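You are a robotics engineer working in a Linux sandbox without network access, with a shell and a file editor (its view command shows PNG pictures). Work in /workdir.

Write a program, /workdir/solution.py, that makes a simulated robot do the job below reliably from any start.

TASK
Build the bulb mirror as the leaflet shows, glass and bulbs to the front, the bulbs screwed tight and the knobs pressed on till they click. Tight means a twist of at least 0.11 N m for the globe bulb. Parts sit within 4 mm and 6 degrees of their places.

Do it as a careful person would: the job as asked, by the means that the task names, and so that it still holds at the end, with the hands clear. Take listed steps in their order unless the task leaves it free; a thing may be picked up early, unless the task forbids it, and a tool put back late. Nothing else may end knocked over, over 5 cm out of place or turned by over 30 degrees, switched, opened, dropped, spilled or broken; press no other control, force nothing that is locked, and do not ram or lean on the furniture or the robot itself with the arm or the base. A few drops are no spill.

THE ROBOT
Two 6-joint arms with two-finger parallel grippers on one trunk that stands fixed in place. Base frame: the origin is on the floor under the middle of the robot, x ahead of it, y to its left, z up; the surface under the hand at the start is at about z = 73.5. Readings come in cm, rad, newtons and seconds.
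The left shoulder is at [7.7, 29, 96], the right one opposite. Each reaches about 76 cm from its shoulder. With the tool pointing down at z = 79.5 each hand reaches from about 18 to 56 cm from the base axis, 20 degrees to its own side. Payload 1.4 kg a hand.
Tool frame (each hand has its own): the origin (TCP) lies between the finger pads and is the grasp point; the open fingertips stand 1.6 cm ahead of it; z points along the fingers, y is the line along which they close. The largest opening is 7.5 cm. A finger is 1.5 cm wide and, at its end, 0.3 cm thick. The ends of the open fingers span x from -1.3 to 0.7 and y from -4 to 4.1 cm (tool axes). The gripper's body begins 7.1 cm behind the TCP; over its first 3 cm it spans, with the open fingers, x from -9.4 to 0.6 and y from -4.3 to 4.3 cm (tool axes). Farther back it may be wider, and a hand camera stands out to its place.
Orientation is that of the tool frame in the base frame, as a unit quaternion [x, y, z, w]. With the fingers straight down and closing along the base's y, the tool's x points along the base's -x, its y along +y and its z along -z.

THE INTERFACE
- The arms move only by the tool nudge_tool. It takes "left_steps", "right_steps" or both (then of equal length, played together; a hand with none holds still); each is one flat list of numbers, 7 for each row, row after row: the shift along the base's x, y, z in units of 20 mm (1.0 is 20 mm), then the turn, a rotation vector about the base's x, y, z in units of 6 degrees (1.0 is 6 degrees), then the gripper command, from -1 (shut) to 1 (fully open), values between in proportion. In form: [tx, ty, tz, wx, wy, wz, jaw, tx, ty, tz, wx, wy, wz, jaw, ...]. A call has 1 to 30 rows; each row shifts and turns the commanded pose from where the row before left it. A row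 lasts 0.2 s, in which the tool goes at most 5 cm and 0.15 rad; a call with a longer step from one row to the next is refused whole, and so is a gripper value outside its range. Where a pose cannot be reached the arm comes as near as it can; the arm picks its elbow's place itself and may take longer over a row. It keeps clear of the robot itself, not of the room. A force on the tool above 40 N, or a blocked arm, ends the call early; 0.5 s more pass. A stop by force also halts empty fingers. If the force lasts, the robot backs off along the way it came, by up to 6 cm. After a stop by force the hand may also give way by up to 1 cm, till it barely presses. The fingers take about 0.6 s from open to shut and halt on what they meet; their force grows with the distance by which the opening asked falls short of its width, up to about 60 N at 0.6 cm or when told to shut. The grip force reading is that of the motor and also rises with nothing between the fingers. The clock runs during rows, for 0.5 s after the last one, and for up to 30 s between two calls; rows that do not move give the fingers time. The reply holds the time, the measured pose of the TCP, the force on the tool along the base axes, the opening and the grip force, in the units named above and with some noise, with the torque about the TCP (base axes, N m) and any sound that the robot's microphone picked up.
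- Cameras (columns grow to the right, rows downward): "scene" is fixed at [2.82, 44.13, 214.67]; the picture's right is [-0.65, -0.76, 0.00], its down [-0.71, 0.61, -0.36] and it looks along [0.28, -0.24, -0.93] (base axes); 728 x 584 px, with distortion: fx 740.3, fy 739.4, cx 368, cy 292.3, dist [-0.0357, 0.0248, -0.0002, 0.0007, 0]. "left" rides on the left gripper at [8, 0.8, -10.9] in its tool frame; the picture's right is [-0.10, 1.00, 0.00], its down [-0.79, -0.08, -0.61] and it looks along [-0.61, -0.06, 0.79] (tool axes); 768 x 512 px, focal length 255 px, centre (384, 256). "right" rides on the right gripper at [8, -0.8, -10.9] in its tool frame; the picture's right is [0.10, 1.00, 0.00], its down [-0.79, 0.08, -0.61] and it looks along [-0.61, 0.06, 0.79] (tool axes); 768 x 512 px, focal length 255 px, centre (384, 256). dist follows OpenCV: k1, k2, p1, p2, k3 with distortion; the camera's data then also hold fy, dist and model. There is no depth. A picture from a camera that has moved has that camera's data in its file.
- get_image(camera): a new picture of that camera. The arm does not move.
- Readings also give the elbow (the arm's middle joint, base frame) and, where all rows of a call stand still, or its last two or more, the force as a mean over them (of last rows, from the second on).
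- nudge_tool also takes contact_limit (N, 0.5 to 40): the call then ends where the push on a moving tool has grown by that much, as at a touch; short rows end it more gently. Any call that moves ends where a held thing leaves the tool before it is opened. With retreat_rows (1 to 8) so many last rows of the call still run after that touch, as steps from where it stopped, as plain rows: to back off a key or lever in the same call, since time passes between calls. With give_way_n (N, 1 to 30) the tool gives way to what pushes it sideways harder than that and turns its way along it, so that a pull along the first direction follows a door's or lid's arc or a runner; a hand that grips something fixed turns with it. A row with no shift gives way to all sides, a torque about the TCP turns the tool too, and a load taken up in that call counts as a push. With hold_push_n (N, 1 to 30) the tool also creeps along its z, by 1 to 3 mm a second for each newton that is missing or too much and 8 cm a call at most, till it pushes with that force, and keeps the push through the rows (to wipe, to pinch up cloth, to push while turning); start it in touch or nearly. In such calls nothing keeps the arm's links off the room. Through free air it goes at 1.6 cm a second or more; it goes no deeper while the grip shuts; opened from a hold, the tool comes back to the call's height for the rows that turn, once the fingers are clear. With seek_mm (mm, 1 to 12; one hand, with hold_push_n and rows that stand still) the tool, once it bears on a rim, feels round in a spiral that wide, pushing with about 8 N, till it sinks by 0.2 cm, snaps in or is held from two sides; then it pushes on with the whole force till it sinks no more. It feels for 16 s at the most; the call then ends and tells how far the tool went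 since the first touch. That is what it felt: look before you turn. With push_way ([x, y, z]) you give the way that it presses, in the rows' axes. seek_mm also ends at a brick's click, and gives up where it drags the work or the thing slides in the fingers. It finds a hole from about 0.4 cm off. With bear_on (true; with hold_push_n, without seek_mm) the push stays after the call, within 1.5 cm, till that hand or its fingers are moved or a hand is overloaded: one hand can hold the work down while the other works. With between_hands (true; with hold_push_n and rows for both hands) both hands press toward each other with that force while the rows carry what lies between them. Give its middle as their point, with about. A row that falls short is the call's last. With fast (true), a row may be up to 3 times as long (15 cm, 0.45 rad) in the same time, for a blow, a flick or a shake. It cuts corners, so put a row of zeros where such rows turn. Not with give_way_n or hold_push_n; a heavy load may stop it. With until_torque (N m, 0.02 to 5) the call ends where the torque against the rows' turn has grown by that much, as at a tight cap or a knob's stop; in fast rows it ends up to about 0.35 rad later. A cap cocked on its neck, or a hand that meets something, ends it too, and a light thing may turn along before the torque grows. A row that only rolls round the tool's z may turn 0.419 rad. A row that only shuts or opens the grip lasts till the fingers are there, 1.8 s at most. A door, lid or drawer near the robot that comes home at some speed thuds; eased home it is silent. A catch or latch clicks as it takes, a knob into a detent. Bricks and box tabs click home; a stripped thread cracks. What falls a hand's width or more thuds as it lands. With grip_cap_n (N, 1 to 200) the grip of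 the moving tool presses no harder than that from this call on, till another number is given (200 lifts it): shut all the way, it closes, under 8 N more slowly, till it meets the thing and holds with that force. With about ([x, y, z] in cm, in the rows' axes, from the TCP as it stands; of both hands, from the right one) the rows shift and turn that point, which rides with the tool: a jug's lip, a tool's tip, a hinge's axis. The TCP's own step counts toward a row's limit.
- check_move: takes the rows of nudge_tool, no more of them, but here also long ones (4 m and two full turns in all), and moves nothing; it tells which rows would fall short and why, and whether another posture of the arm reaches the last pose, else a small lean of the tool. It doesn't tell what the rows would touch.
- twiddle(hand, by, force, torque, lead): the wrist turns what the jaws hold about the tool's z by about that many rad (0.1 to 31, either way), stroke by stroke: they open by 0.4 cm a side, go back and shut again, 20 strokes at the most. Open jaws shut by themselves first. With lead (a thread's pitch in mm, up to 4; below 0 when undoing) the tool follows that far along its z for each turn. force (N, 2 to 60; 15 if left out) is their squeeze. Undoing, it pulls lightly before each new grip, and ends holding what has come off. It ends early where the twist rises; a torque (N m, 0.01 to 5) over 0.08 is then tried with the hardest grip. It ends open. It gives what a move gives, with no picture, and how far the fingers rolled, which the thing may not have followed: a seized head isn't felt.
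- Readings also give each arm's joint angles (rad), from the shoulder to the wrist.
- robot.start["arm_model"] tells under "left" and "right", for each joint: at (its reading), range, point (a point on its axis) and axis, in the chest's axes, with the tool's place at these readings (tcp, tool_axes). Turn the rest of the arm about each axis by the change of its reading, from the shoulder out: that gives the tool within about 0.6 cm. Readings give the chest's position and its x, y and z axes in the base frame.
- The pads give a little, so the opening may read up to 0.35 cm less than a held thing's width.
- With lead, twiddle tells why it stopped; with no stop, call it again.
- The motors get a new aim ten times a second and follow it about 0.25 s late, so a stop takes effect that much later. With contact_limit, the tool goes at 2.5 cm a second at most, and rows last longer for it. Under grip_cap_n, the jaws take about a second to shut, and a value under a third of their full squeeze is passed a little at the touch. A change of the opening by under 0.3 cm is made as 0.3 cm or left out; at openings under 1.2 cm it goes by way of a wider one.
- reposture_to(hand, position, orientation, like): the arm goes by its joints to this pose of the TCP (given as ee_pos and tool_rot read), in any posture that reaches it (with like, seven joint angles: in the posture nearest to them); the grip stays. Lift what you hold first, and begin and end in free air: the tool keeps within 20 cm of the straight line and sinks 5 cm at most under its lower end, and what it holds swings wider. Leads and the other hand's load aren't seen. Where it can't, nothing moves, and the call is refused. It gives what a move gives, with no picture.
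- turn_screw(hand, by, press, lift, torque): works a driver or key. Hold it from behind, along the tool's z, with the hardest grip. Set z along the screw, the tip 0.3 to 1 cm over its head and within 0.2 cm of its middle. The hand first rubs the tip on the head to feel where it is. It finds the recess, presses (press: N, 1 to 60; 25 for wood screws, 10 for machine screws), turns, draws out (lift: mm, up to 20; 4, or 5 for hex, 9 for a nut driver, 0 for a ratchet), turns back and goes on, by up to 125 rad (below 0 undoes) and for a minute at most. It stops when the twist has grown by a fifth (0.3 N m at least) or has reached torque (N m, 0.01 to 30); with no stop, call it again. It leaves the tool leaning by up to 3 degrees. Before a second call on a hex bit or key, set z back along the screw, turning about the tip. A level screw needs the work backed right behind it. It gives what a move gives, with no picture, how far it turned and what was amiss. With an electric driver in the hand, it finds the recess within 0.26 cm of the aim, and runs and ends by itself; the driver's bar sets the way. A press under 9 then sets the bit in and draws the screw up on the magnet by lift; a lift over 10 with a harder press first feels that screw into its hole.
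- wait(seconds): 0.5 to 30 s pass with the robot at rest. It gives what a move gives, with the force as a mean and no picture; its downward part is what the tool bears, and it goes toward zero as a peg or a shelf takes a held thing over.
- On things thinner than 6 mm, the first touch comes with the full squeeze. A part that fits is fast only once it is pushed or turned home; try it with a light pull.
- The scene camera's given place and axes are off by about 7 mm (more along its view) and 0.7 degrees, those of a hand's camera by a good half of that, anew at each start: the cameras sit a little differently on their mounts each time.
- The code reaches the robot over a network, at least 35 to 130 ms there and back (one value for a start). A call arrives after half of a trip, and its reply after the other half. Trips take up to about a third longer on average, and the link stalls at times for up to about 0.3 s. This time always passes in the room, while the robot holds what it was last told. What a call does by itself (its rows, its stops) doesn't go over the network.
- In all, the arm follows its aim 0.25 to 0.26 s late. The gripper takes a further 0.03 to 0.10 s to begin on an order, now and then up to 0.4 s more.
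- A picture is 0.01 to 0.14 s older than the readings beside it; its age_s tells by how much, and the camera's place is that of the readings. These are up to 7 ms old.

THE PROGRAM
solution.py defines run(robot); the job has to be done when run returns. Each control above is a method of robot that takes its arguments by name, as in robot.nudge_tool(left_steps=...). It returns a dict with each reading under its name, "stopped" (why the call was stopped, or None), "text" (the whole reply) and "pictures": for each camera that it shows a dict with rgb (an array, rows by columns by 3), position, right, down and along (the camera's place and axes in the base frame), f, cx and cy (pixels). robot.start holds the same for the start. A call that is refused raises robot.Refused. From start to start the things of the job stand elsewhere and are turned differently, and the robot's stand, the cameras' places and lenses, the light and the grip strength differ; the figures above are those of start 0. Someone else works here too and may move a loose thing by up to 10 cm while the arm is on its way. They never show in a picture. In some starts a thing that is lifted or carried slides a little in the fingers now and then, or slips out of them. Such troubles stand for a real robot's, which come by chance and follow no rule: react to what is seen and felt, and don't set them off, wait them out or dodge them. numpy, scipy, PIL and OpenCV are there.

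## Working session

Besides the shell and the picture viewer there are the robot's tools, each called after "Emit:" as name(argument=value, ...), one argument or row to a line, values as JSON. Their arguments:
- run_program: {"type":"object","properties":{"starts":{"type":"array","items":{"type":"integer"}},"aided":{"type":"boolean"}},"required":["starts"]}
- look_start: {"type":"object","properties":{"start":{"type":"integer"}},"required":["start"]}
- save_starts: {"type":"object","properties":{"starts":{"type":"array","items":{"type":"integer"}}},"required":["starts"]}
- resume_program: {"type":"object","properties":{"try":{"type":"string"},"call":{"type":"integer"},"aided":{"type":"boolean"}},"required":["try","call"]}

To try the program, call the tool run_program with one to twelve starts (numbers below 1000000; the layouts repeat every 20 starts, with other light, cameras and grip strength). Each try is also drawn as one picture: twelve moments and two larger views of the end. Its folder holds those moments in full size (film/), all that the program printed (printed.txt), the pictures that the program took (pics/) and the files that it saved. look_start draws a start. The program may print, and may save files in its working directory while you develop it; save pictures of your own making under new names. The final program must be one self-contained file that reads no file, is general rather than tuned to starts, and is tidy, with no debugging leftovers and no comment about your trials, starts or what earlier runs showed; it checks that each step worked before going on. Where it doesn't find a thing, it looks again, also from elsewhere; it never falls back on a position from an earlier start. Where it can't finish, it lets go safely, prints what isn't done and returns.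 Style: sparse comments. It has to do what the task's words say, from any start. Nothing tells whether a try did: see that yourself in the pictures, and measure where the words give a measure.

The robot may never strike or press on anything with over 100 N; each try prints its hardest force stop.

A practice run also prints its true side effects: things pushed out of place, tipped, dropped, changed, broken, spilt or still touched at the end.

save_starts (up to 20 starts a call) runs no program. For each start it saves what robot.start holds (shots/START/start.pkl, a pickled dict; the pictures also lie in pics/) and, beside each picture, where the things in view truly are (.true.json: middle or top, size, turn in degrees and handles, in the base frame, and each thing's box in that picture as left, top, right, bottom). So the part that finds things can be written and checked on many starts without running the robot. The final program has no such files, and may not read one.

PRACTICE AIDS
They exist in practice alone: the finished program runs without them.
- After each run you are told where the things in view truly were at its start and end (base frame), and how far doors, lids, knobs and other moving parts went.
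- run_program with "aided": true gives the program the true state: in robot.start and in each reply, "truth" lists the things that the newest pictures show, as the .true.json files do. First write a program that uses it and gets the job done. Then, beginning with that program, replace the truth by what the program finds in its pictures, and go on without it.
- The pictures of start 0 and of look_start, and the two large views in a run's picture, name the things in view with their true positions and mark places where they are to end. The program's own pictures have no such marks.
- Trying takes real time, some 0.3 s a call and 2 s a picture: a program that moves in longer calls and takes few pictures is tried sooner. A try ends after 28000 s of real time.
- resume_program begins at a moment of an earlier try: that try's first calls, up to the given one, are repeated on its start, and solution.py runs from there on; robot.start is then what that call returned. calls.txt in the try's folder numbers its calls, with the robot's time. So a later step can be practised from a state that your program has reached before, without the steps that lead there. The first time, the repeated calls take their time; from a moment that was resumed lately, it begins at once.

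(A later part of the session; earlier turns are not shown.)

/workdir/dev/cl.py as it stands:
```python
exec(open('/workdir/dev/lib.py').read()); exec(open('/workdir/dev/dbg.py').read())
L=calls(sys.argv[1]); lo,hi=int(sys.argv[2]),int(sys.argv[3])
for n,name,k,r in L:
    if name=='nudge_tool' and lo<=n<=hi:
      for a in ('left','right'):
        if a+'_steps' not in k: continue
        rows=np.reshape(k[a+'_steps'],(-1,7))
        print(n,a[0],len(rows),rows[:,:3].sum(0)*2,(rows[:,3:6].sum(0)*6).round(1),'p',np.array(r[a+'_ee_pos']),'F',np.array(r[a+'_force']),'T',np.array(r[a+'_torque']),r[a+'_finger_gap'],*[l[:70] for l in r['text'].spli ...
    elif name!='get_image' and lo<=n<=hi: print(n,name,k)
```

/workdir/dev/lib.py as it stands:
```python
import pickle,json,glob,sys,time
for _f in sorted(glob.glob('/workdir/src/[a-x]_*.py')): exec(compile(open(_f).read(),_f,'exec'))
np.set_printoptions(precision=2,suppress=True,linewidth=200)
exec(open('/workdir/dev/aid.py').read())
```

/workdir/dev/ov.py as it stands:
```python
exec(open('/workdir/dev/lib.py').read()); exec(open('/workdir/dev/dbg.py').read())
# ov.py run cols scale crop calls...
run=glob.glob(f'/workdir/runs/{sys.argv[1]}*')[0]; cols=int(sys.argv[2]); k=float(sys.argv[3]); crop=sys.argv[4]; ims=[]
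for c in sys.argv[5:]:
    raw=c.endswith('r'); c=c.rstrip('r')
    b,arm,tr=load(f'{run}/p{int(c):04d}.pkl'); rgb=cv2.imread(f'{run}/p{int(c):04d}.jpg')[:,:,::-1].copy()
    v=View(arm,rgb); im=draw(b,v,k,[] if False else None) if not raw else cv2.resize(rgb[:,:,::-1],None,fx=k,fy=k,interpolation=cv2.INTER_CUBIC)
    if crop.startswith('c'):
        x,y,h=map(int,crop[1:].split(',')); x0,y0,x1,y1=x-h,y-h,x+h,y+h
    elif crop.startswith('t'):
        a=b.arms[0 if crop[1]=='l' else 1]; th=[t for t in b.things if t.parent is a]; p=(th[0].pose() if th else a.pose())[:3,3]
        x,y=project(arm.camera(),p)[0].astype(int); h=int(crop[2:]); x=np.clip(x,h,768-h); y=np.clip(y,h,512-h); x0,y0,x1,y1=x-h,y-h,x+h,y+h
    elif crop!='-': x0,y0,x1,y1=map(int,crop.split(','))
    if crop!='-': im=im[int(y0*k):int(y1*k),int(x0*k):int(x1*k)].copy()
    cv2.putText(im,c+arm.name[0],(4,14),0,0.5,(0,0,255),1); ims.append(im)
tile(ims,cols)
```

```bash
cd /workdir; sed -n 150,284p src/e_rig.py
```

```text
            return None
        if free(start, goal):
            return [start, goal]
        way = self.detour(arm, start, goal, free) or self.search(start, goal, passable)
        if way is None:
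            return None
        for _ in range(2):
            corners = np.vstack([way[:1]] + [np.linspace(a, b, 4)[1:] for a, b in zip(way, way[1:])])
            way, i = [corners[0]], 0
            while i < len(corners) - 1:
                i = next(j for j in range(len(corners) - 1, i, -1) if j == i + 1 or free(corners[i], corners[j]))
                way.append(corners[i])
            way.reverse()
        return way

    def detour(self, arm, start, goal, free):
        options = []
        for q in (start, goal):
            T = arm.pose(q)
            moved = [move(Z * up) @ T @ move(0, 0, -back) for up, back in ((5, 0), (0, 5), (10, 2), (16, 2), (4, 10))]
            options.append([q] + [v for v in arm.solve(np.array(moved)) if joint_room(v) > 2 and free(q, v)])
        for a, b in sorted(itertools.product(*options), key=lambda p: norm(p[0] - start) + norm(p[1] - goal))[1:]:
            if free(a, b):
                return [start, a, b, goal]
        return None

    def search(self, start, goal, passable):
        """Grows two random trees until they meet."""
        trees, rng = [([start], [0]), ([goal], [0])], self.belief.rng

        def extend(tree, target):
            nodes, parents = tree
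            near = int(norm((np.array(nodes) - target) * (2, 2, 2, 1, 1, 0.7)).argmin())
            steps = subdivide(nodes[near], target)
            reach = leading(passable(steps[1:]))
            for k in sorted({*range(8, reach, 8), reach} - {0}):
                nodes.append(steps[k])
                parents.append(near)
                near = len(nodes) - 1
            return near, reach == len(steps) - 1

        def branch(tree, k):
            return [tree[0][k]] + (branch(tree, tree[1][k]) if k else [])

        for attempt in range(500):
            one, two = trees[::1 - 2 * (attempt % 2)]
            middle = start + (goal - start) * rng.random()
            target = middle + rng.normal(size=6) * rng.uniform(0.1, 0.8) + rng.random() * np.r_[0, -0.5, np.zeros(4)]
            i, _ = extend(one, np.clip(target, LOW + 0.05, HIGH - 0.05))
            j, met = extend(two, one[0][i])
            if met:
                way = branch(one, i)[::-1] + branch(two, j)[1:]
                return way[::-1] if attempt % 2 else way
        return None

    def send(self, arm, path, **options):
        """Plays one row for each joint position; gives False where the robot stopped short."""
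        rows = []
        arm.age(abs(np.diff([arm.goal, *path], axis=0)).max(1).sum())
        for q in path:
            arm.way = np.clip(arm.way + (q - arm.goal) / (0.1 * DEG), -1, 1)
            aim = q + arm.play * arm.way
            step = difference(forward(arm.side, aim), forward(arm.side, arm.aim))
            parts = int(max(norm(step[:3]) / 4.9, norm(step[3:]) / 0.148)) + 1
            rows += [[*step[:3] / 2 / parts, *step[3:] / (6 * DEG) / parts, arm.jaw]] * parts
            arm.goal, arm.aim = q, aim
        for part in np.array_split(rows, (len(rows) + 29) // 30):
            self.take(self.robot.nudge_tool(**{arm.name + '_steps': part.ravel().tolist()}, **options))
            if self.reply['stopped'] or 'out of reach' in self.reply['text']:
                arm.brace()
                return False
        return True

    def follow(self, arm, way, speed=3.2, rest=1, **options):
        """Runs along close joint positions with at most speed cm in a row, easing in and out."""
        way = np.vstack([arm.goal, way])
        T = forward(arm.side, way)
        turns = norm((T[1:, :3, :3] - T[:-1, :3, :3]).reshape(-1, 9)) / np.sqrt(2)
        cost = np.max([norm(np.diff(T[:, :3, 3], axis=0)), turns * 28, abs(np.diff(way, axis=0)).max(1) * 25], 0)
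        length = np.r_[0, np.cumsum(cost + 1e-9)]
        for count in itertools.count(1):
            k = np.arange(1, count + 1)
            steps = np.minimum(1, np.minimum(k * 0.4, (count + 1 - k) * 0.3 + 0.05))
            if steps.sum() * speed >= length[-1]:
                break
        marks = np.r_[np.cumsum(steps) / steps.sum(), np.ones(rest)] * length[-1]
        return self.send(arm, np.stack([np.interp(marks, length, q) for q in way.T], 1), **options)

    def go(self, arm, goal, speed=3.2):
        """Moves through free space to joint readings or to a tool pose."""
        goal = arm.solve(goal) if goal.ndim == 2 else goal
        for berth in (1.5, 1.5, 0.8, 0.4):
            arm.anchor()
            way = self.route(arm, goal, berth)
            if way is None:
                continue
            path = np.vstack([subdivide(a, b)[1:] for a, b in zip(way, way[1:])])
            if self.follow(arm, path, speed):
                return
            if self.reply['stopped']:
                self.follow(arm, path[norm(path - arm.q).argmin()::-1][:5], 1.0)
                raise Bumped(f'the {arm.name} arm has met something')
        raise Blocked(f'the {arm.name} arm found no way')

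    def trace(self, arm, poses, speed=1.0, flex=0.0, **options):
        """Moves the tool on through close poses, as far as its joints allow; tells whether it got to the end."""
        way = arm.solve(poses)
        count = leading(joint_room(way) > min(0.3, joint_room(arm.goal) - 0.2))
        return count > 0 and self.follow(arm, (way + flex)[:count], speed, **options) and count == len(way)

    def line(self, arm, T, speed=1.0, **options):
        return self.trace(arm, between(arm.pose(arm.goal), T), speed, **options)

    def step(self, arm, T, point=(0, 0, 0), slack=0.5, speed=0.7):
        """A short, exact move of a point of the hand; the sticky wrist isn't reversed for less than slack degrees."""
        arm.anchor()
        goal, aim = arm.solve(T), apply(T, point)
        if joint_room(goal) < -3:
            return False
        lazy = (abs(goal - arm.q) < slack * DEG) & ((goal - arm.q) * arm.way < 0) & (np.arange(6) > 2)
        goal = within_limits(np.where(lazy, arm.q, goal), 0.3)
        J = joint_twists(arm.side, arm.frames())[:, :3]
        goal[:3] += np.linalg.solve(J[:3] + np.cross(J[3:].T, aim).T, aim - apply(arm.pose(goal), point))
        return self.follow(arm, subdivide(arm.q, goal)[1:], speed)

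    def relax(self, arm):
        """Takes back the push that has built up since the arm was braced."""
        arm.anchor()
        self.follow(arm, subdivide(arm.goal, arm.goal - 0.85 * arm.lead)[1:], 1.0)
        arm.brace()

    def grip(self, arm, gap, **options):
        arm.jaw = float(np.clip(gap / 3.75 - 1, -1, 1))
        self.send(arm, [arm.goal], **options)
        return arm.gap
```

```bash
cd /workdir; grep -v "  look" runs/029_start99/log.txt | grep -E "^(SEAT|plumb|left|started|TROUBLE|Not|The)" | tail -32 | cut -c1-150; for s in 85 87 90 91 95; do echo -n "$s: "; grep -E "^(plumb|left)" runs/029_start$s/log.txt | tail -14 | awk '{printf "%s%s ", substr($1,1,1), $NF}'; echo; done; sed -n 1,116p src/d_arm.py | grep -n -A14 "def anchor\|def brace\|def flex\|def strain" | head -70
```

```text
left 499 d [-0.07  0.09  0.04] [-0.6 -1.3 -0. ] sd [0.7 0.7 0.5] F [ 0.89 -2.9  -0.2 ] gap 5.05 1.0
SEAT 9 bulb right
started 540 d [0.   0.02 0.45] [  0.3  -0.3 -89.7] sd [1.  1.9 0.4] F [-1.82 -0.99 -3.24] gap 3.8
left 594 d [-0.02  0.11  0.01] [-1.  -0.9 -0.1] sd [0.6 0.7 0.4] F [-0.03 -1.81 -0.88] gap 5.03 1.2
SEAT 10 bulb right
started 634 d [-0.01  0.04  0.43] [   1.2    1.1 -150.8] sd [1.2 1.5 0.4] F [-2.06 -0.86 -1.75] gap 3.83
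plumb 0.42
left 669 d [0.   0.05 0.06] [-0.7 -0.8 -0.1] sd [0.5 0.6 0.5] F [-2.94 -2.4  -1.2 ] gap 5.03 0.1
SEAT 11 bulb right
started 711 d [-0.03  0.06  0.41] [   2.     1.3 -136.8] sd [0.7 1.8 0.4] F [-1.35 -0.87 -1.78] gap 3.83
plumb 0.38
plumb 0.23
left 752 d [-0.01  0.05 -0.09] [-0.2 -1.1 -0.2] sd [0.4 0.7 0.5] F [-0.9  -1.4  -0.05] gap 5.05 0.5
SEAT 12 bulb right
started 791 d [-0.02 -0.11  0.37] [   0.2    2.6 -150.3] sd [0.6 1.7 0.5] F [ 1.03 -0.81  0.85] gap 3.83
plumb 0.5
plumb 0.22
left 827 d [-0.04  0.09 -0.27] [-0.9 -0.8 -0. ] sd [0.4 0.7 0.6] F [-2.24 -1.5  -0.8 ] gap 5.0 3.0
SEAT 13 bulb right
started 868 d [0.14 0.04 0.15] [  -4.4    2.7 -150.2] sd [0.7 1.6 1.1] F [0.42 1.49 0.71] gap 3.73
plumb 0.57
plumb -0.5
left 903 d [ 0.06 -0.22  0.83] [ 2.4  0.3 -0.2] sd [0.9 0.9 0.9] F [-0.91 -1.1  -0.27] gap 5.05 -6.8
TROUBLE 915 Lost('the pane is not where it was') inspect
TROUBLE 920 NoPlan('there is no place for the mirror from which a pane can be fitted') choose_stand < relocate < fill < <lambda>
TROUBLE 921 NoPlan('there is no place for the mirror from which a pane can be fitted') choose_stand < relocate < fill < <lambda>
TROUBLE 921 NoPlan('there is no place for the mirror from which a pane can be fitted') choose_stand < relocate < fill < <lambda>
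TROUBLE 921 NoPlan('there is no place for the mirror from which a pane can be fitted') choose_stand < relocate < fill < <lambda>
TROUBLE 921 NoPlan('there is no place for the mirror from which a pane can be fitted') choose_stand < relocate < fill < <lambda>
TROUBLE 921 NoPlan('there is no place for the mirror from which a pane can be fitted') choose_stand < relocate < fill < <lambda>
TROUBLE 921 NoPlan('there is no place for the mirror from which a pane can be fitted') choose_stand < relocate < fill < <lambda>
Not done: a pane is not fitted.
85: l0.0 l0.0 l1.0 l1.1 p0.28 l1.9 p0.27 p0.24 l1.4 p0.8 l2.0 p0.7 p-0.62 l1.3 
87: l0.0 l0.0 l0.0 l0.0 l0.0 l0.0 l0.8 l1.0 p0.51 l1.1 l0.8 p0.57 l1.4 l1.3 
90: l0.0 l0.0 l0.0 l0.0 l0.0 l0.6 l0.3 l0.6 p0.4 l1.1 p0.32 l0.3 p0.54 l-0.0 
91: l0.0 l0.0 l0.3 l0.8 p0.42 p0.24 l1.7 p0.29 p0.33 l1.7 p0.73 l1.0 p0.58 l1.1 
95: l0.0 l0.0 l0.0 l0.0 l0.1 l0.4 p0.22 l0.5 p0.33 l-0.2 p0.55 l1.6 p0.55 l-1.2 
29:    def anchor(self):
30-        """Takes the arm to be resting where it was told to, so that the next rows cancel its lag."""
31-        self.play = PLAY[0] + PLAY[1] * levers(chain(self.side, self.q))
32-        if self.goal is not None:
33-            self.lead = self.lead + self.goal - self.q
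34-        self.goal, self.aim = self.q, self.q + self.play * self.way
35-
36:    def brace(self):
37-        """From here on, what the arm falls short by is taken to be a push on something."""
38-        self.anchor()
39-        self.lead = np.zeros(6)
40-
41-    def error(self, q):
42-        offset, slack, sag, backlash = self.errors
43-        return offset + slack + sag * levers(chain(self.side, q)) + backlash * self.way
44-
45-    def frames(self, q=None):
46-        if q is not None:
47-            return self.root @ chain(self.side, q + self.error(q))
48-        if self.cached is None:
49-            self.cached = self.frames(self.q)
50-        return self.cached
--
63:    def flex(self, force, point):
64-        """Joint offsets with which the soft arm exerts a force at a point of the hand."""
65-        J = joint_twists(self.side, self.frames())
66-        return force @ (J[:3] + np.cross(J[3:].T, apply(self.pose(), point)).T) / STIFFNESS
67-
68:    def strain(self):
69-        """Joint offsets that take away the force and torque on the tool."""
70-        return self.flex(self.force, (0, 0, 0)) + 100 * self.torque @ joint_twists(self.side, self.frames())[3:] / STIFFNESS
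71-
72-    def jacobian(self, size):
73-        J = joint_twists(self.side, self.frames())
74-        H = np.zeros((6, size))
75-        H[:, self.slot][:, :30] = np.hstack([J, J, J * levers(chain(self.side, self.q)), J * self.way,
76-                                            adjoint(self.root @ self.shoulder)])
77-        return H
78-
79-    def camera_jacobian(self, size):
80-        H = self.jacobian(size)
81-        H[:, self.slot][:, 30:] = adjoint(self.camera())
82-        return H
```

```bash
cd /workdir; python3 dev/cl.py 029_start99 892 903 | cut -c1-160; grep -n -B3 -A6 "plumb -0.5" runs/029_start99/log.txt | cut -c1-170;  n=$(grep -n "plumb -0.62" runs/029_start85/log.txt | cut -d: -f1); sed -n "$((n-3)),$((n+4))p" runs/029_start85/log.txt | cut -c1-170
```

```text
892 r 1 [0. 0. 0.] [0. 0. 0.] p [42.83  6.82 95.1 ] F [-0.4 -1.1 -0.2] T [ 0.04 -0.03  0.  ] 5.0 
893 r 18 [-0.23 -0.22 -0.43] [-110.2    4.1   -2.9] p [42.58  6.47 94.74] F [1.1 0.2 0.8] T [-0.01  0.01 -0.02] 5.0 
894 r 5 [-0.01  0.34  0.39] [2.  1.2 0.4] p [42.53  6.69 94.91] F [ 0.6  1.  -0.9] T [0.03 0.03 0.01] 5.0 
895 r 1 [0. 0. 0.] [0. 0. 0.] p [42.53  6.7  94.92] F [ 0.4  1.  -0.1] T [-0.05 -0.04 -0.02] 3.85 {'grip_cap_n': 32}
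896 r 26 [ 0.18 -0.02  0.19] [77.8 -3.3  0.9] p [42.62  6.65 94.93] F [-0.6 -1.   0.1] T [-0.12  0.1   0.06] 3.85 stopped in row 8 (right hand): the torque grew
899 r 3 [ 0.52  0.04 -0.26] [ 0.  -0.1 -0. ] p [42.92  6.58 94.85] F [-3.5 -2.4  1.6] T [-0.05  0.45  0.17] 3.85 
900 r 1 [0. 0. 0.] [0. 0. 0.] p [42.86  6.56 94.91] F [-0.5  0.5 -0.8] T [ 0.    0.02 -0.01] 5.05 
901 r 7 [-3.66 -0.27  0.26] [-0.6  0.2 -1. ] p [39.59  6.47 94.68] F [ 0.7  1.6 -1.7] T [-0.01  0.    0.03] 5.05 
902 r 6 [-2.99  0.03 -0.11] [0.  0.2 0. ] p [36.65  6.58 94.56] F [ 0.3  0.9 -1.1] T [-0.05  0.01  0.02] 5.05 
657-stroke 4 11 719 False [1.02 0.1  0.56] 3.85
658-  look 897 r kn0.84/2/3 po0.63/2/2 kn0.90/1/1 bu0.49/1/1 bu0.75/1/1 ra0.65/1/1 bu0.15/1/1 bu0.56/1/1 fi0.82/1/1 pa0.65/1/1 ba0.71/2/1
659-  look 898 l ra0.72/2/1 bu0.54/1/0 po0.70/1/1 fi0.84/1/1 bu0.87/1/1
660:plumb -0.5
661-  look 903 r ba0.85/1/2 kn0.86/0/1 po0.54/1/1 kn0.80/1/0 po0.62/2/1 bu0.74/1/1 bu0.71/1/1 bu0.66/1/0 ra0.61/1/0 bu0.67/0/0 bu0.17/0/1 fi0.85/0/0 pa0.68/1/1
662-left 903 d [ 0.06 -0.22  0.83] [ 2.4  0.3 -0.2] sd [0.9 0.9 0.9] F [-0.91 -1.1  -0.27] gap 5.05 -6.8
663-checkpoint done 903 t 1763.0
664-  look 905 l ra0.80/1/1 bu0.83/2/1 fi0.87/1/1 bu0.73/1/1 bu0.72/2/1 bu0.62/1/0 fr0.90/1/1 kn0.93/1/0 ba0.84/1/0 kn0.93/1/0 bu0.66/1/0 bu0.58/1/1 po0.77/1/0 po0.77/0/1
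665-  look 907 r ra0.72/1/2 fi0.57/3/1 bu0.74/1/1 bu0.72/1/1 kn0.87/1/0 po0.62/1/0 bu0.63/1/0 bu0.57/0/0 ba0.78/1/0 kn0.83/0/0 bu0.58/0/0 po0.74/0/0 bu0.58/1/0 pa0.76/0/1
666-  look 909 l fr0.81/1/2 bu0.63/0/1 ra0.88/0/1 bu0.81/2/1 bu0.83/1/0 kn0.85/2/0 po0.75/0/0 ba0.50/2/0 kn0.77/2/1 pa0.98/0/2
stroke 6 0 719 False [0.02 0.4  0.1 ] 3.85
  look 1023 r kn0.87/2/2 po0.80/1/2 bu0.73/1/1 bu0.76/1/1 ra0.66/2/1 bu0.57/1/1 bu0.14/0/1 fi0.83/1/1 pa0.83/1/1 bu0.52/4/1 ba0.81/2/1
  look 1024 l ra0.31/1/1 bu0.39/0/0 po0.49/1/1 fi0.46/2/1
plumb -0.62
  look 1029 r bu0.45/0/2 ba0.88/1/2 kn0.91/1/0 po0.79/1/1 po0.71/1/1 bu0.73/1/1 bu0.84/1/1 bu0.79/1/0 ra0.75/1/0 bu0.72/0/0 bu0.35/2/1 fi0.78/1/0 pa0.93/0/1
left 1029 d [0.11 0.01 0.08] [ 0.7  0.7 -0. ] sd [1.  0.9 1. ] F [-0.8  -1.   -0.33] gap 5.04 1.3
checkpoint done 1029 t 1974.1
  look 1031 l ra0.50/1/1 bu0.64/2/1 fr0.84/1/1 bu0.58/1/1 ba0.67/3/0 po0.35/1/1 kn0.82/1/0 bu0.47/1/1 kn0.75/1/0 fi0.74/1/1 po0.48/0/0 bu0.62/1/0 bu0.50/1/2 bu0.73/1/0 bu
```

```bash
cd /workdir; grep -v "  look" runs/029_start81/log.txt | tail -32 | cut -c1-190; sed -n 60,149p src/e_rig.py
```

```text
push 7 1.0532399147779756 [-5.5  1.8 -0.7]
push 11 1.1507657543935466 [-5.7 -1.6  0.1]
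push 15 0.9389956143396034 [-7.3 -0.9  3.4]
push 19 1.2613039942553996 [-5.  -1.9  0.8]
push 23 1.1893736015517788 [-4.2 -3.   0.3]
guess [ 41.73  11.85 -65.2 ]
truly [ 42.43  10.57 -64.8 ]
shove left [-9.6  6. ] 1 9
reach base [ 2.5 -1.3 -0.4]
reach base [ 1.8 -0.9  0.7]
push 4 0.9789728734931913 [ 5.   3.5 -1.1]
push 8 1.299920435239457 [ 4.   1.8 -0.5]
push 9 1.1384603327231702 [ 6.   4.  -0.7]
guess [ 39.44   9.29 -48.67]
truly [ 39.81   8.66 -50.43]
SEAT 1 post right
reach post [-3.7  0.8  1.5]
reach post [-2.3  1.2  1.5]
grasp post 195 [-0.1  -0.02 -0.03] [-0.11 -0.47  0.38]
reach post [-1.5 -0.7  2. ]
reach post [-0.7 -0.6  0.7]
grasp post 207 [0.06 0.09 0.02] [0.04 0.14 0.45]
TROUBLE 211 Lost('the post is not where it was') clasp < seize < hand_over < fetch < fill < <lambda>
TROUBLE 215 Blocked('the left arm found no way') go < travel < put_down < put_back < fill < <lambda>
TROUBLE 216 Blocked('the left arm found no way') go < travel < put_down < put_back < fill < <lambda>
TROUBLE 217 Blocked('the left arm found no way') go < travel < put_down < put_back < fill < <lambda>
TROUBLE 218 Blocked('the left arm found no way') go < travel < put_down < put_back < fill < <lambda>
TROUBLE 219 Blocked('the left arm found no way') go < travel < put_down < put_back < fill < <lambda>
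TROUBLE 220 Blocked('the left arm found no way') go < travel < put_down < put_back < <lambda>
TROUBLE 221 Blocked('the left arm found no way') go < travel < put_down < put_back < <lambda>
Not done: a post is not fitted; a pane is not fitted; a rail is not fitted; a finial is not fitted; a finial is not fitted; a knob is not fitted; a knob is not fitted; a bulb is not fitted; 
TIME 553 37
    def __init__(self, robot):
        self.robot, self.belief, self.sounds, self.view = robot, Belief(), [], None
        self.left, self.right = Arm(self.belief, 'left'), Arm(self.belief, 'right')
        self.room, self.hazards = np.array([TABLE_BOX]), []
        self.fingers = self.belief.add('fingers', SHAPES['knob'])
        self.take(robot.start)
        for arm in self.belief.arms:
            arm.anchor()

    def other(self, arm):
        return self.left if arm is self.right else self.right

    def take(self, reply):
        self.reply = reply
        self.sounds += [line for line in reply.get('text', '').split('\n') if line.startswith('heard')]
        for arm in self.belief.arms:
            joints = np.delete(reply[arm.name + '_joint angles'], 2)
            arm.read(forward(arm.side, joints)[:3, :3], reply[arm.name + '_ee_pos'])
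            arm.gap, arm.force = reply[arm.name + '_finger_gap'], np.array(reply[arm.name + '_force'])
            arm.torque = np.array(reply[arm.name + '_torque'])

    def heard(self, *sounds):
        return any(sound in line for sound in sounds for line in self.sounds)

    def picture(self, arm):
        shot = self.robot.get_image(camera=arm.name)['pictures'][arm.name]
        R = Rotation.from_matrix(np.array([shot['right'], shot['down'], shot['along']]).T).as_matrix()
        T = frame(R, shot['position']) @ inv(nominal_mount(arm.side))
        arm.read(T[:3, :3], T[:3, 3])
        return View(arm, shot['rgb'])

    def look(self, arm, things=None):
        self.view = view = self.picture(arm)
        view.matches = self.belief.observe(view, things)
        return view

    def look_at_fingers(self, view):
        """Finds how the camera sits on its hand."""
        self.fingers.shape = finger_shape(view.arm.side, view.arm.gap)
        self.belief.put(self.fingers, view.arm, EYE, np.zeros(6))
        found = self.belief.observe(view, [self.fingers]).get(self.fingers)
        self.fingers.known, self.fingers.parent = False, None
        view.mask = hand_mask(view.arm.mount, view.arm.gap)
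        return bool(found and found.good)

    def held(self, arm):
        return next((t for t in self.belief.things if t.known and t.parent is arm), None)

    def obstacles(self, arm, ignore=(), other_arm=True, sight=False):
        ignore = [*ignore, arm and self.held(arm)]
        boxes = [t.boxes() for t in self.belief.things if t.known and t not in ignore]
        if other_arm:
            boxes.append(self.other(arm).blinds() if sight else self.other(arm).boxes(berth=1))
        return np.vstack([self.room] + boxes + ([] if sight else self.hazards))

    def clearance(self, arm, q, boxes, gap=None, load=None):
        """Free space round the arm and its load (thing, pose in the hand) at joint readings q."""
        q = np.reshape(q, (-1, 6))
        free = np.full(len(q), -9.0)
        valid = np.flatnonzero(joint_room(q) > 1.5)
        for part in np.array_split(valid, len(valid) // 60 + 1) if len(valid) else []:
            C = arm.frames(q[part])
            centres, radii, berth = arm.spheres(C, gap)
            radii = radii + berth
            if load:
                probes = load[0].shape.probes
                centres = np.concatenate([centres, placed(C[:, 6] @ load[1], probes)], 1)
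                radii = np.r_[radii, probes[:, 3]]
            column = fixed_box((0, -5.5, -5), (0, 5.5, 7), arm.shoulder) + np.r_[np.zeros(12), 5.5, 0, 0, 0]
            own = norm(centres[:, 12:, None] - centres[:, None, :9]) - radii[12:, None] - radii[:9] + 3
            free[part] = np.min([distance_to(centres[:, 1:], radii[1:], np.vstack([boxes, TRUNK])),
                                 distance_to(centres[:, 10:], radii[10:], column[None]),
                                 own[:, 2:].min((1, 2))], 0)
        return free

    def route(self, arm, goal, berth=1.5):
        """Corners of a free way through joint space, or None."""
        thing, boxes, start = self.held(arm), self.obstacles(arm), within_limits(arm.q, 1.6)
        load = thing and (thing, thing.local)
        ends = self.clearance(arm, [start, goal], boxes, load=load)

        def passable(q):
            need = np.min([np.full(len(q), berth), ends[0] + 0.1 * abs(q - start).max(1) / DEG,
                           ends[1] + 0.1 * abs(q - goal).max(1) / DEG], 0)
            return self.clearance(arm, q, boxes, load=load) >= need - 0.15

        def free(a, b):
            return passable(subdivide(a, b)).all()

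        if ends[1] < -1:
```

```bash
cd /workdir; python3 dev/ov.py 029_start81 3 0.8 - 198 200 204 206 212 214 2>&1 | tail -3; python3 dev/cl.py 029_start81 205 221 | cut -c1-150; ls runs/029_start81/c0*
```

```text
             ~~~~^^^^^^^^^^^^^^^^^^^^^^^^^^^^
  File "<string>", line 39, in load
FileNotFoundError: [Errno 2] No such file or directory: '/workdir/runs/029_start81/p0200.pkl'
205 r 6 [0.17 1.71 0.01] [ 0.5 -0.  -0.4] p [40.88 -0.8  98.28] F [-1.3 -0.9  0.9] T [-0.03  0.    0.  ] 5.64 
207 r 7 [-0.18  2.43 -0.34] [-0.7  2.3  0.1] p [40.69  1.68 98.22] F [-0.5 -0.8 -0.4] T [-0.02  0.    0.02] 5.64 
208 r 1 [0. 0. 0.] [0. 0. 0.] p [40.77  1.73 98.24] F [-2.2 -1.   1. ] T [ 0.  -0.1  0. ] 4.08 {'grip_cap_n': 55}
209 r 1 [0. 0. 0.] [0. 0. 0.] p [40.74  1.74 98.1 ] F [ 0.2  0.  -0.2] T [ 0.    0.   -0.01] 4.97 
210 r 7 [-0.47 -3.52  0.31] [ 0.6 -0.4  1. ] p [40.47 -1.77 97.96] F [ 0.7  1.  -0.8] T [-0.02 -0.01 -0.02] 4.97 
211 r 5 [-0.03 -1.49 -0.09] [0. 0. 0.] p [40.41 -3.15 97.96] F [ 1.7  1.2 -0.7] T [-0.04  0.01 -0.04] 4.97 
212 r 9 [-0.02 -3.98  3.79] [0.  0.1 0. ] p [ 40.29  -7.18 101.99] F [ 1.1 -0.9 -0.9] T [ 0.01 -0.01 -0.03] 4.97 
213 r 18 [0.55 7.13 8.65] [-11.9  89.6   5. ] p [ 40.75  -0.24 110.89] F [-2.3 -1.1 -1.4] T [ 0.   -0.04  0.02] 4.97 
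215 r 21 [-13.04 -41.94  -7.03] [-71.5  23.5 -55.5] p [ 28.02 -42.14 103.69] F [2.  0.2 0.4] T [ 0.02 -0.03 -0.04] 4.97 
216 r 2 [ 0.57 -0.22 -0.06] [-0.5 -0.7 -1.2] p [ 28.09 -42.23 103.58] F [-0.3 -0.1  1.2] T [0.01 0.02 0.04] 4.97 
217 r 2 [0.25 0.3  0.12] [ 0.9 -1.   1.4] p [ 28.27 -42.04 103.63] F [-0.2  0.6 -0.1] T [-0.02  0.04  0.02] 4.97 
218 r 2 [-0.22 -0.01  0.03] [0.1 0.2 0.1] p [ 28.22 -42.09 103.67] F [-0.2  0.  -0.3] T [-0.03  0.02 -0.04] 4.97 
219 r 2 [-0.34 -0.29 -0.04] [-0.8  1.  -0.4] p [ 28.12 -42.23 103.65] F [-0.3 -0.2  0.5] T [ 0.02 -0.02  0.04] 4.97 
220 r 2 [ 0.17  0.3  -0.  ] [ 1.2 -0.7 -0.5] p [ 28.09 -42.17 103.65] F [ 1.4 -0.8  0.6] T [ 0.01  0.02 -0.02] 4.97 
221 r 2 [ 0.02 -0.26 -0.03] [-1.1  0.6 -0.6] p [ 28.16 -42.3  103.59] F [-0.8 -0.6 -1.4] T [0.03 0.   0.04] 4.97 
runs/029_start81/c0042.pkl
runs/029_start81/c0081.pkl
runs/029_start81/c0090.pkl
runs/029_start81/c0105.pkl
runs/029_start81/c0114.pkl
```

View /workdir/v/a.png

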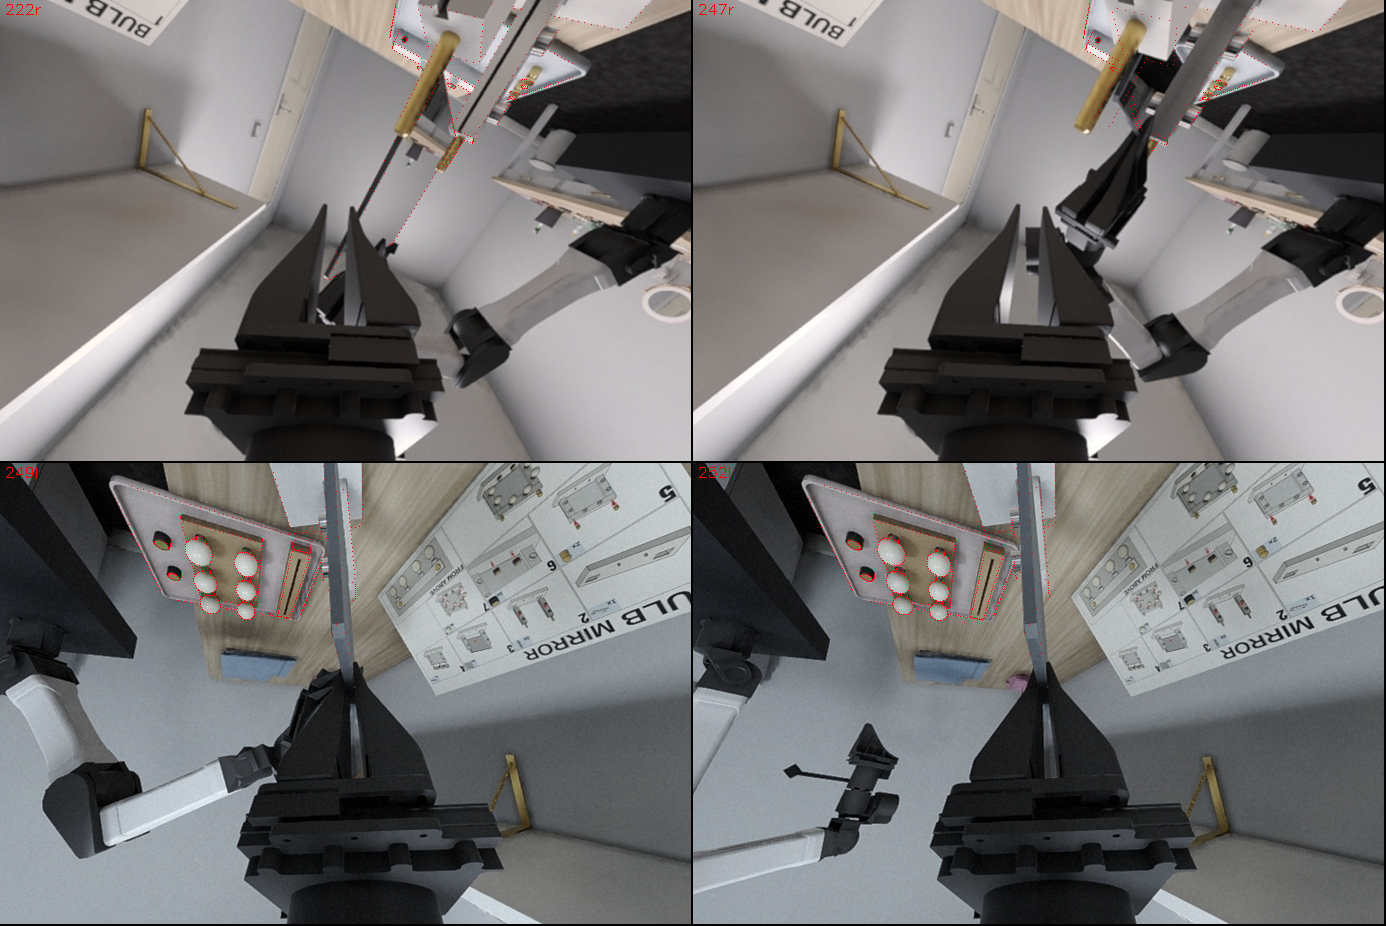

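```bash
cd /workdir; ls runs/029_start81/p0{19,20,21}*.jpg | xargs -n1 basename | tr '\n' ' '; grep -E "look (19|20|21)[0-9] " runs/029_start81/log.txt | cut -c1-120; python3 dev/ov.py 029_start81 3 0.8 - $(ls runs/029_start81/p0{19[6-9],20,21}*.jpg | xargs -n1 basename | sed 's/p0//;s/.jpg//' | tr '\n' ' ') 2>&1 | tail -3
```

```text
p0192.jpg p0194.jpg p0198.jpg p0201.jpg p0204.jpg p0206.jpg p0214.jpg   look 192 l po0.86/1/2 ba0.71/1/1 fr0.45/1/1 po0.53/0/1
  look 194 l po0.84/1/1 ba0.69/1/1 fr0.44/0/1 po0.49/1/1
  look 198 l ba0.72/1/2 fr0.78/1/1 po0.44/0/1 po0.32/3/4
  look 201 l bu0.86/1/2 bu0.79/1/0 kn0.81/0/0 bu0.69/0/0 po0.69/1/2 kn0.76/0/0 bu0.75/1/0 po0.65/0/4 pa0.44/1/0
  look 204 r po0.78/1/3 po0.60/1/3
  look 206 r po0.52/1/1 po0.70/1/1
  look 214 r po0.68/2/3 ba0.93/2/1 po0.80/1/1 fi0.18/0/0
```

View /workdir/v/a.png

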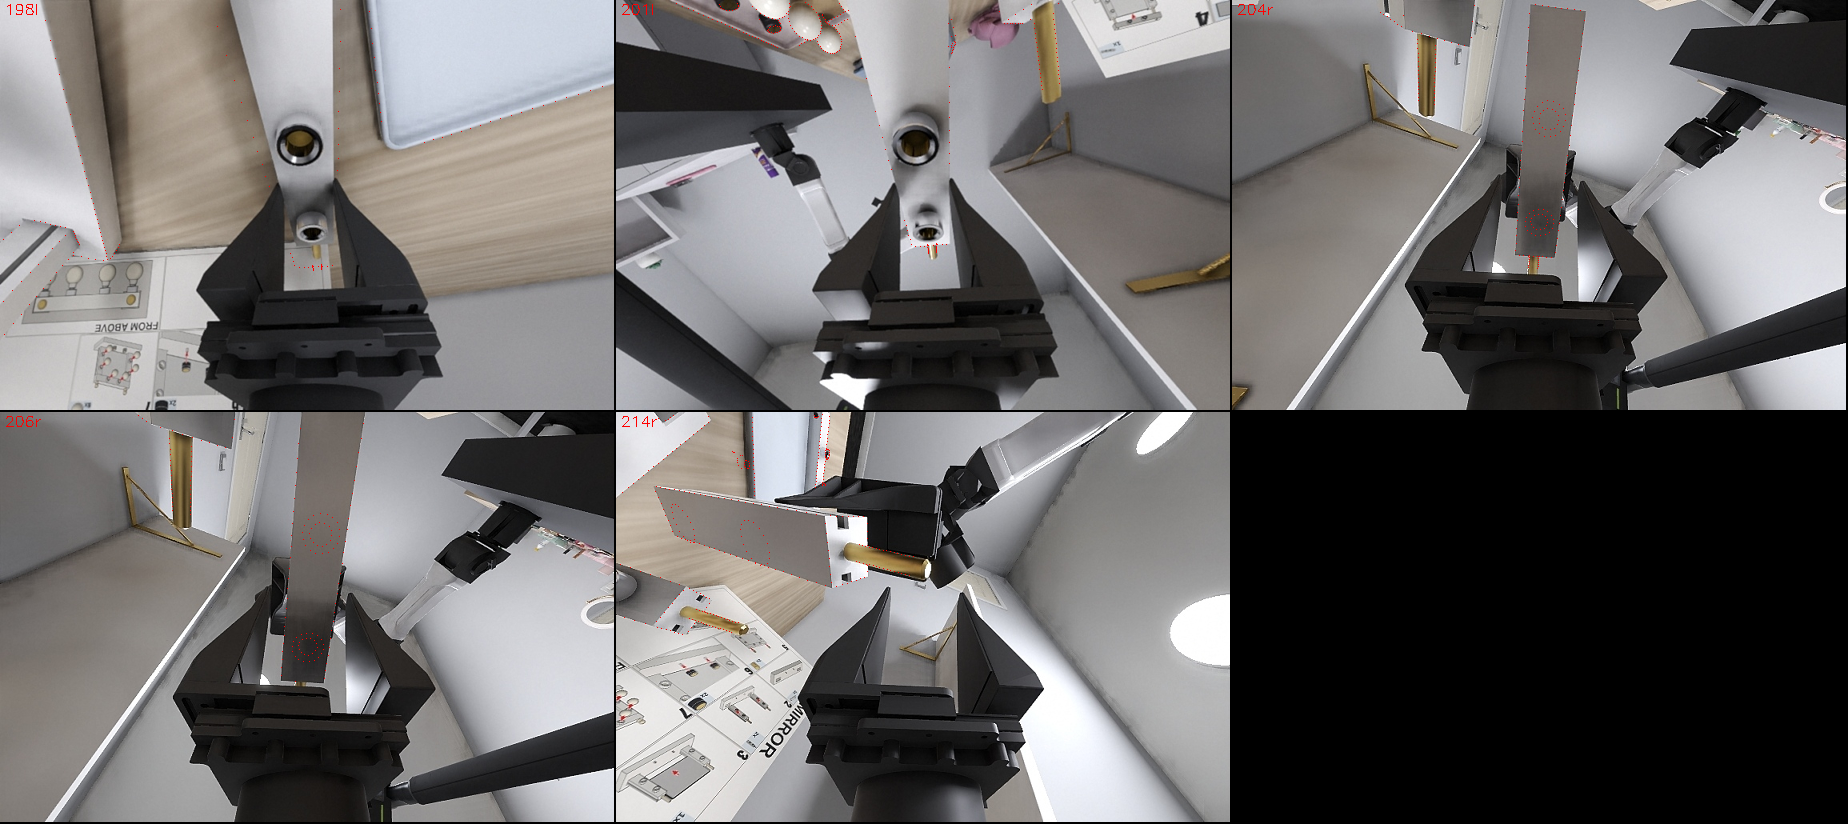

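```bash
cd /workdir; grep -n -E "found|TROUBLE" runs/029_start81/log.txt | cut -c1-140 | sed -n 8,20p; sed -n 1,202p src/f_find.py
```

```text
14:  found finial [21.29 45.93 73.89] -0.0 again
16:  found finial [39.49 28.87 73.49] 0.0 
18:  found finial [39.51 28.85 73.5 ] 0.0 again
20:  found knob [ 21.1  -22.93  73.9 ] 0.0 
22:  found knob [ 21.01 -22.86  73.9 ] 0.0 again
26:  found knob [ 21.33 -14.91  73.89] 0.0 
28:  found knob [ 21.39 -14.9   73.89] -0.0 again
92:TROUBLE deliberate drop of post 115 [41.02 26.03 82.64]
93:TROUBLE 117 Lost('the post has slipped from the fingers') send < grip < follow < go < travel < line_up < fit < fill < <lambda>
95:  found post [40.05 29.43 76.02] 75.0 
167:TROUBLE 211 Lost('the post is not where it was') clasp < seize < hand_over < fetch < fill < <lambda>
169:TROUBLE 215 Blocked('the left arm found no way') go < travel < put_down < put_back < fill < <lambda>
170:TROUBLE 216 Blocked('the left arm found no way') go < travel < put_down < put_back < fill < <lambda>


# ---------------------------------------------------------------- finding things

WHITE, WARM, DARK = range(3)
CONTRAST = (0.06, 0.08, 0.3)
CELL = 0.3


def border(tint, height, half_x, half_y, reach, centre=(0, 0)):
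    """Four rows of spots inside a rectangle that have more of a tint than their partners outside."""
    sides = []
    for out, half, other in ((X, half_x, half_y), (Y, half_y, half_x), (-X, half_x, half_y), (-Y, half_y, half_x)):
        spots = centre + out[:2] * half + out[1::-1] * np.linspace(-0.7, 0.7, int(min(other + 1, 7)))[:, None] * other
        sides.append((tint, height, spots - out[:2] * reach, spots + out[:2] * reach))
    return sides


def blob(tint, height, inner, outer):
    out = rz(np.arange(0, 360, 30))[:, :2, 0]
    return [(tint, height, part * inner, part * outer) for part in np.split(out, 2)]


def dots(tint, height, centres, offsets):
    """Spots that have more of a tint than the places at the offsets from them."""
    centres, offsets = np.array(centres, float), np.array(offsets, float)
    return [(tint, height, np.repeat(centres, len(offsets), 0), (centres[:, None] + offsets).reshape(-1, 2))]


def around(T, radius, heights):
    angle, z = grid(np.arange(8) * np.pi / 4, heights)
    return apply(T, np.c_[radius * np.cos(angle), radius * np.sin(angle), z])


def swapped(sides):
    return [(tint, height, outer, inner) for tint, height, inner, outer in sides]


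class Pattern:
    """How a thing looks from above, the ways in which it can lie there, and the scores that prove it."""

    def __init__(self, sides, yaws, rests, least, fit, shades=(-9, 9)):
        self.sides, self.yaws, self.rests = sides, yaws, np.array(rests)
        self.least, self.fit, self.shades = least, fit, shades

    def proves(self, view, pose, fit):
        """Whether the edges fit, and a small part is as much darker than its surroundings as it should be."""
        body, floor = around(pose, 1.05, (0.3, 1.0, 1.7)), around(move(pose[:3, 3]), 2.8, [0.5])
        body, floor = (sample(view.tint(DARK), project(view.arm.camera(), points)[0]) for points in (body, floor))
        return fit > self.fit and self.shades[0] < np.percentile(body, 72) - np.median(floor) < self.shades[1]

    def scan(self, view, low, high, strictness=1):
        """The best places of the pattern between two corners of the table, as rows of score, x, y and yaw."""
        camera, margin = view.arm.camera(), int(max(norm(np.vstack(s[2:])).max() for s in self.sides) / CELL) + 2
        x, y = (np.arange(a - margin * CELL, b + margin * CELL, CELL) for a, b in zip(low, high))
        maps = {}
        for tint, height in {side[:2] for side in self.sides}:
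            uv, depth = project(camera, np.stack(np.broadcast_arrays(x[:, None], y, TABLE + height), 2))
            hidden = (depth < 2) | (depth > 70) | (sample(view.mask, uv) > 0)
            maps[tint, height] = np.where(hidden, np.float32('nan'), sample(view.tint(tint), uv) / CONTRAST[tint])
        rows, columns = len(x) - 2 * margin, len(y) - 2 * margin
        best, best_yaw = np.full((rows, columns), -1, np.float32), np.zeros((rows, columns))
        for yaw in self.yaws:
            means = []
            for tint, height, *spots in self.sides:
                total, seen = 0, maps[tint, height]
                for (i, j), (k, m) in np.rint(np.stack(spots, 1) @ rz(yaw)[:2, :2].T / CELL).astype(int) + margin:
                    step = seen[i:i + rows, j:j + columns] - seen[k:k + rows, m:m + columns]
                    total = total + cv2.patchNaNs(step / (abs(step) + 1), 0.1)
                means.append(total / len(spots[0]))
            score = 0.7 * np.mean(means, 0) + 0.3 * np.min(means, 0)
            best_yaw[score > best] = yaw
            best = np.maximum(best, score)
        best = cv2.GaussianBlur(best, (0, 0), 1)
        i, j = np.nonzero((best == cv2.dilate(best, np.ones((7, 7)))) & (best > strictness * self.least))
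        places = np.c_[best[i, j], x[i + margin], y[j + margin], best_yaw[i, j]]
        return places[np.argsort(-places[:, 0])]


def patterns():
    half_turn, full_turn, facing = np.arange(0, 180, 3), np.arange(0, 360, 4), np.arange(-132, -47, 3)
    rim = swapped(border(WARM, 1.2, 13, 16, 1.1))
    card = border(WARM, 1.85, 9.9, 6.25, 0.8, (0, -1.75)) + border(WARM, 2.6, 11.2, 1.7, 0.8, (0, 11.5))[::2]
    nests = dots(WHITE, 5.0, np.array(NESTS)[:, :2, 3], [(-3.3, 0), (3.3, 0)])
    rail = border(WHITE, 3.4, 12.3, 1.8, 0.6) + swapped(dots(WHITE, 4.3, [(-4, 0), (4, 0)], [(-2.8, 0), (2.8, 0)]))
    post = border(WHITE, 3.4, 9.1, 1.8, 0.6) + swapped(dots(WHITE, 4.3, [(-2.3, 0), (5.3, 0)], [(-2.8, 0), (2.6, 0)]))
    lying, ends = ry(90) @ move(0, 0, -9.1), rz([0, 180])
    return {'bulb tray': [Pattern(rim[::2] + card + nests * 2, facing, [EYE], 0.36, 0.48)],
            'base': [Pattern(border(WHITE, BASE_TOP, 14.5, 6, 0.9), half_turn, rz([0, 180]), 0.5, 0.72)],
            'frame tray': [Pattern(rim, facing, [EYE], 0.4, 0.72)],
            'rail': [Pattern(rail, half_turn, [move(0, 0, 1.5) @ rx(-90)], 0.53, 0.64),
                     Pattern(border(WHITE, 4.0, 12.3, 1.5, 0.6), half_turn, ends @ move(0, 0, 1.8), 0.5, 0.66)],
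            'post': [Pattern(post, full_turn, [move(0, 0, 1.5) @ rx(-90) @ lying], 0.5, 0.63),
                     Pattern(border(WHITE, 4.2, 9.1, 1.6, 0.7), half_turn,
                             [T @ move(0, 0, z) @ rx(roll) @ lying for T in ends for z, roll in ((1.8, 0), (1.8, 180), (2.8, 90))],
                             0.5, 0.66)],
            'knob': [Pattern(blob(DARK, 2.1, 1.1, 2.7), [0], [EYE], 0.25, 0.72, (0.62, 9))],
            'finial': [Pattern(blob(WARM, 2.4, 0.5, 2.2), [0], [EYE], 0.65, 0.49, (-9, 0.6))],
            'bulb': [Pattern(blob(WHITE, 5.0, 1.3, 3.0), [0], [move(0, 0, 4.58)], 0.5, 0.7)]}


PATTERNS = patterns()


def over(tray, points, inset=0.0):
    return (abs(apply(inv(tray.pose()), points)[..., :2]) + inset < (13, 16)).all(-1)


def centre_of(thing):
    return Z * {'post': 9, 'pane': 8, 'knob': 1, 'finial': 1.6}.get(thing.kind, 0)


class Finder(Rig):
    """Finds things of which the place isn't known."""

    def __init__(self, robot):
        super().__init__(robot)
        self.area = np.array([(15, -62), (72, 76)], float)
        self.bulb_tray, self.base, self.frame_tray = map(self.belief.add, ('bulb tray', 'base', 'frame tray'))
        self.trays = [self.bulb_tray, self.frame_tray]

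    def loose(self, *kinds):
        return [t for t in self.belief.things if t.known and t.parent in (None, *self.trays) and t.kind in kinds]

    def floor_at(self, points):
        """Height of the table, or of a tray's floor, under points."""
        return TABLE + TRAY_FLOOR * sum(over(tray, points) for tray in self.trays if tray.known)

    def bed(self, thing, x, y, yaw):
        """The plane on which a thing rests; a long one that has fallen may bridge a tray's rim."""
        T = move(x, y, TABLE) @ rz(yaw)
        if thing.kind.endswith('tray'):
            return T
        if not thing.fallen or thing.kind in SMALL:
            return move(x, y, self.floor_at(T[:3, 3])) @ rz(yaw)
        u = np.linspace(0.1, 12.3 if thing.kind == 'rail' else 9.1, 40)
        points = apply(T, np.r_[-u, u][:, None] * X)
        rims = sum(over(tray, points) & ~over(tray, points, 0.6) for tray in self.trays)
        behind, ahead = np.split(self.floor_at(points) + (RIM_TOP - TRAY_FLOOR) * rims, 2)
        slope = (ahead - behind[:, None]) / (u + u[:, None])
        height = ahead - slope * u
        return move(x, y, height.max()) @ rz(yaw) @ ry(-np.arctan(slope.flat[height.argmax()]) / DEG)

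    def load_trays(self):
        for thing, tray in itertools.product(self.loose(*HANDLING), self.trays):
            if thing.parent is None and over(tray, apply(thing.pose(), centre_of(thing))):
                self.belief.adopt(thing, tray)

    def suppose(self, view, thing, pose, centre):
        """Takes a thing to lie where the picture suggests; its place is tied to the camera's errors."""
        belief, rough = self.belief, 1 + 3 * thing.fallen
        belief.put(thing, None, pose, spread((8, 8, 0.06 * rough), (0.3 * rough, 0.3 * rough, 15)), move(centre))
        sight = unit(centre - view.arm.camera()[:3, 3])
        A = np.vstack([np.c_[np.eye(3) - np.outer(sight, sight), np.zeros((3, 3))] / 0.3, np.r_[0, 0, 0, sight] / 0.035])
        A = A @ adjoint(move(-centre) @ pose) / np.sqrt(rough)
        belief.update(belief.relative(thing, view.arm), A.T @ A, np.zeros(6))

    def candidates(self, view, thing, low, high):
        """Rows of merit, pose and centre of the ways in which a thing may lie in a picture."""
        belief, eye, options = self.belief, view.arm.camera()[:3, 3], []
        riders = [t for t in belief.things if t.known and t.parent is thing]
        others = [t for t in belief.things if t.known and t not in riders and not thing.kind.endswith('tray')]
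        tall = np.vstack([TRUNK] + [t.boxes()[5 * t.kind.endswith('tray'):] for t in others])
        P, parent, local = belief.P.copy(), thing.parent, thing.local
        for pattern in PATTERNS[thing.kind][:None if thing.fallen else 1]:
            tried = 0
            for score, x, y, yaw in pattern.scan(view, low, high, 0.7 if riders or thing.fallen else 1)[:50]:
                centre = np.array([x, y, TABLE + pattern.sides[0][1]])
                poses = self.bed(thing, x, y, yaw) @ pattern.rests
                poses = poses[room_for(poses, thing.shape.probes, tall) > -0.7]
                if riders:
                    poses = poses[(poses[:, :3, 0] @ local[:3, 0] > 0.5) & (norm(poses[:, :3, 3] - local[:3, 3]) < 16)]
                if thing is self.frame_tray and self.bulb_tray.known:
                    poses = poses[norm(poses[:, :3, 3] - self.bulb_tray.pose()[:3, 3]) > 24]
                if tried == (8 if thing.kind in SMALL else 4) or not len(poses) or blocked(eye, centre[None], tall, np.zeros(len(tall)))[0]:
                    continue
                tried += 1
                for pose in poses:
                    self.suppose(view, thing, pose, centre)
                    found, *more = (belief.match(view, t) for t in [thing] + riders)
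                    belief.P, thing.known = P.copy(), False
                    if not (found and found.good):
                        continue
                    matches = [m for m in [found, *more] if m]
                    fit = np.average([m.score for m in matches], weights=[m.size for m in matches])
                    shift = move(*(pose[:3, :3] @ found.twist[:3])[:2] * (thing.kind in SMALL), 0)
                    if (riders and fit > 0.5 or pattern.proves(view, shift @ pose, fit)) \
                            and room_for(shift @ pose, thing.shape.probes, tall) > -0.7:
                        options.append((score + fit, shift @ pose, apply(shift, centre)))
        thing.parent, thing.local = parent, local
        return options

    def find(self, view, thing, place=None):
        """Searches a picture for a thing, everywhere or close to a place."""
        middle, reach = (view.arm.camera()[:2, 3], 45) if place is None else (place[:2], 4)
        low, high = np.maximum(self.area[0], middle - reach), np.minimum(self.area[1], middle + reach)
        options = self.candidates(view, thing, low, high) if (high - low > 1).all() else []
        if options:
            self.suppose(view, thing, *max(options, key=lambda option: option[0])[1:])
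            for _ in range(2):
                view.matches.update(self.belief.observe(view, [thing]))
        return bool(options)
```

```bash
cd /workdir; sed -n 93,99p runs/029_start81/log.txt | cut -c1-140;  python3 dev/ov.py 029_start81 2 0.9 - $(ls runs/029_start81/p0{11[7-9],12[0-3],192,194}*.jpg 2>/dev/null | xargs -n1 basename | sed 's/p0//;s/.jpg//' | tr '\n' ' ') 2>&1 | tail -3
```

```text
TROUBLE 117 Lost('the post has slipped from the fingers') send < grip < follow < go < travel < line_up < fit < fill < <lambda>
  look 121 l fi0.09/1/2 ba0.87/2/1 fr0.89/1/1 ra0.80/2/1
  found post [40.05 29.43 76.02] 75.0 
STAND [38.99  9.09] 40.00000000000001 3
shove left [-12.8   6. ] 2 20
  look 126 l ba0.79/3/1 fr0.48/1/1 po0.66/5/2 fi0.27/0/0
reach base [ 4.1 -5.6  0. ]
```

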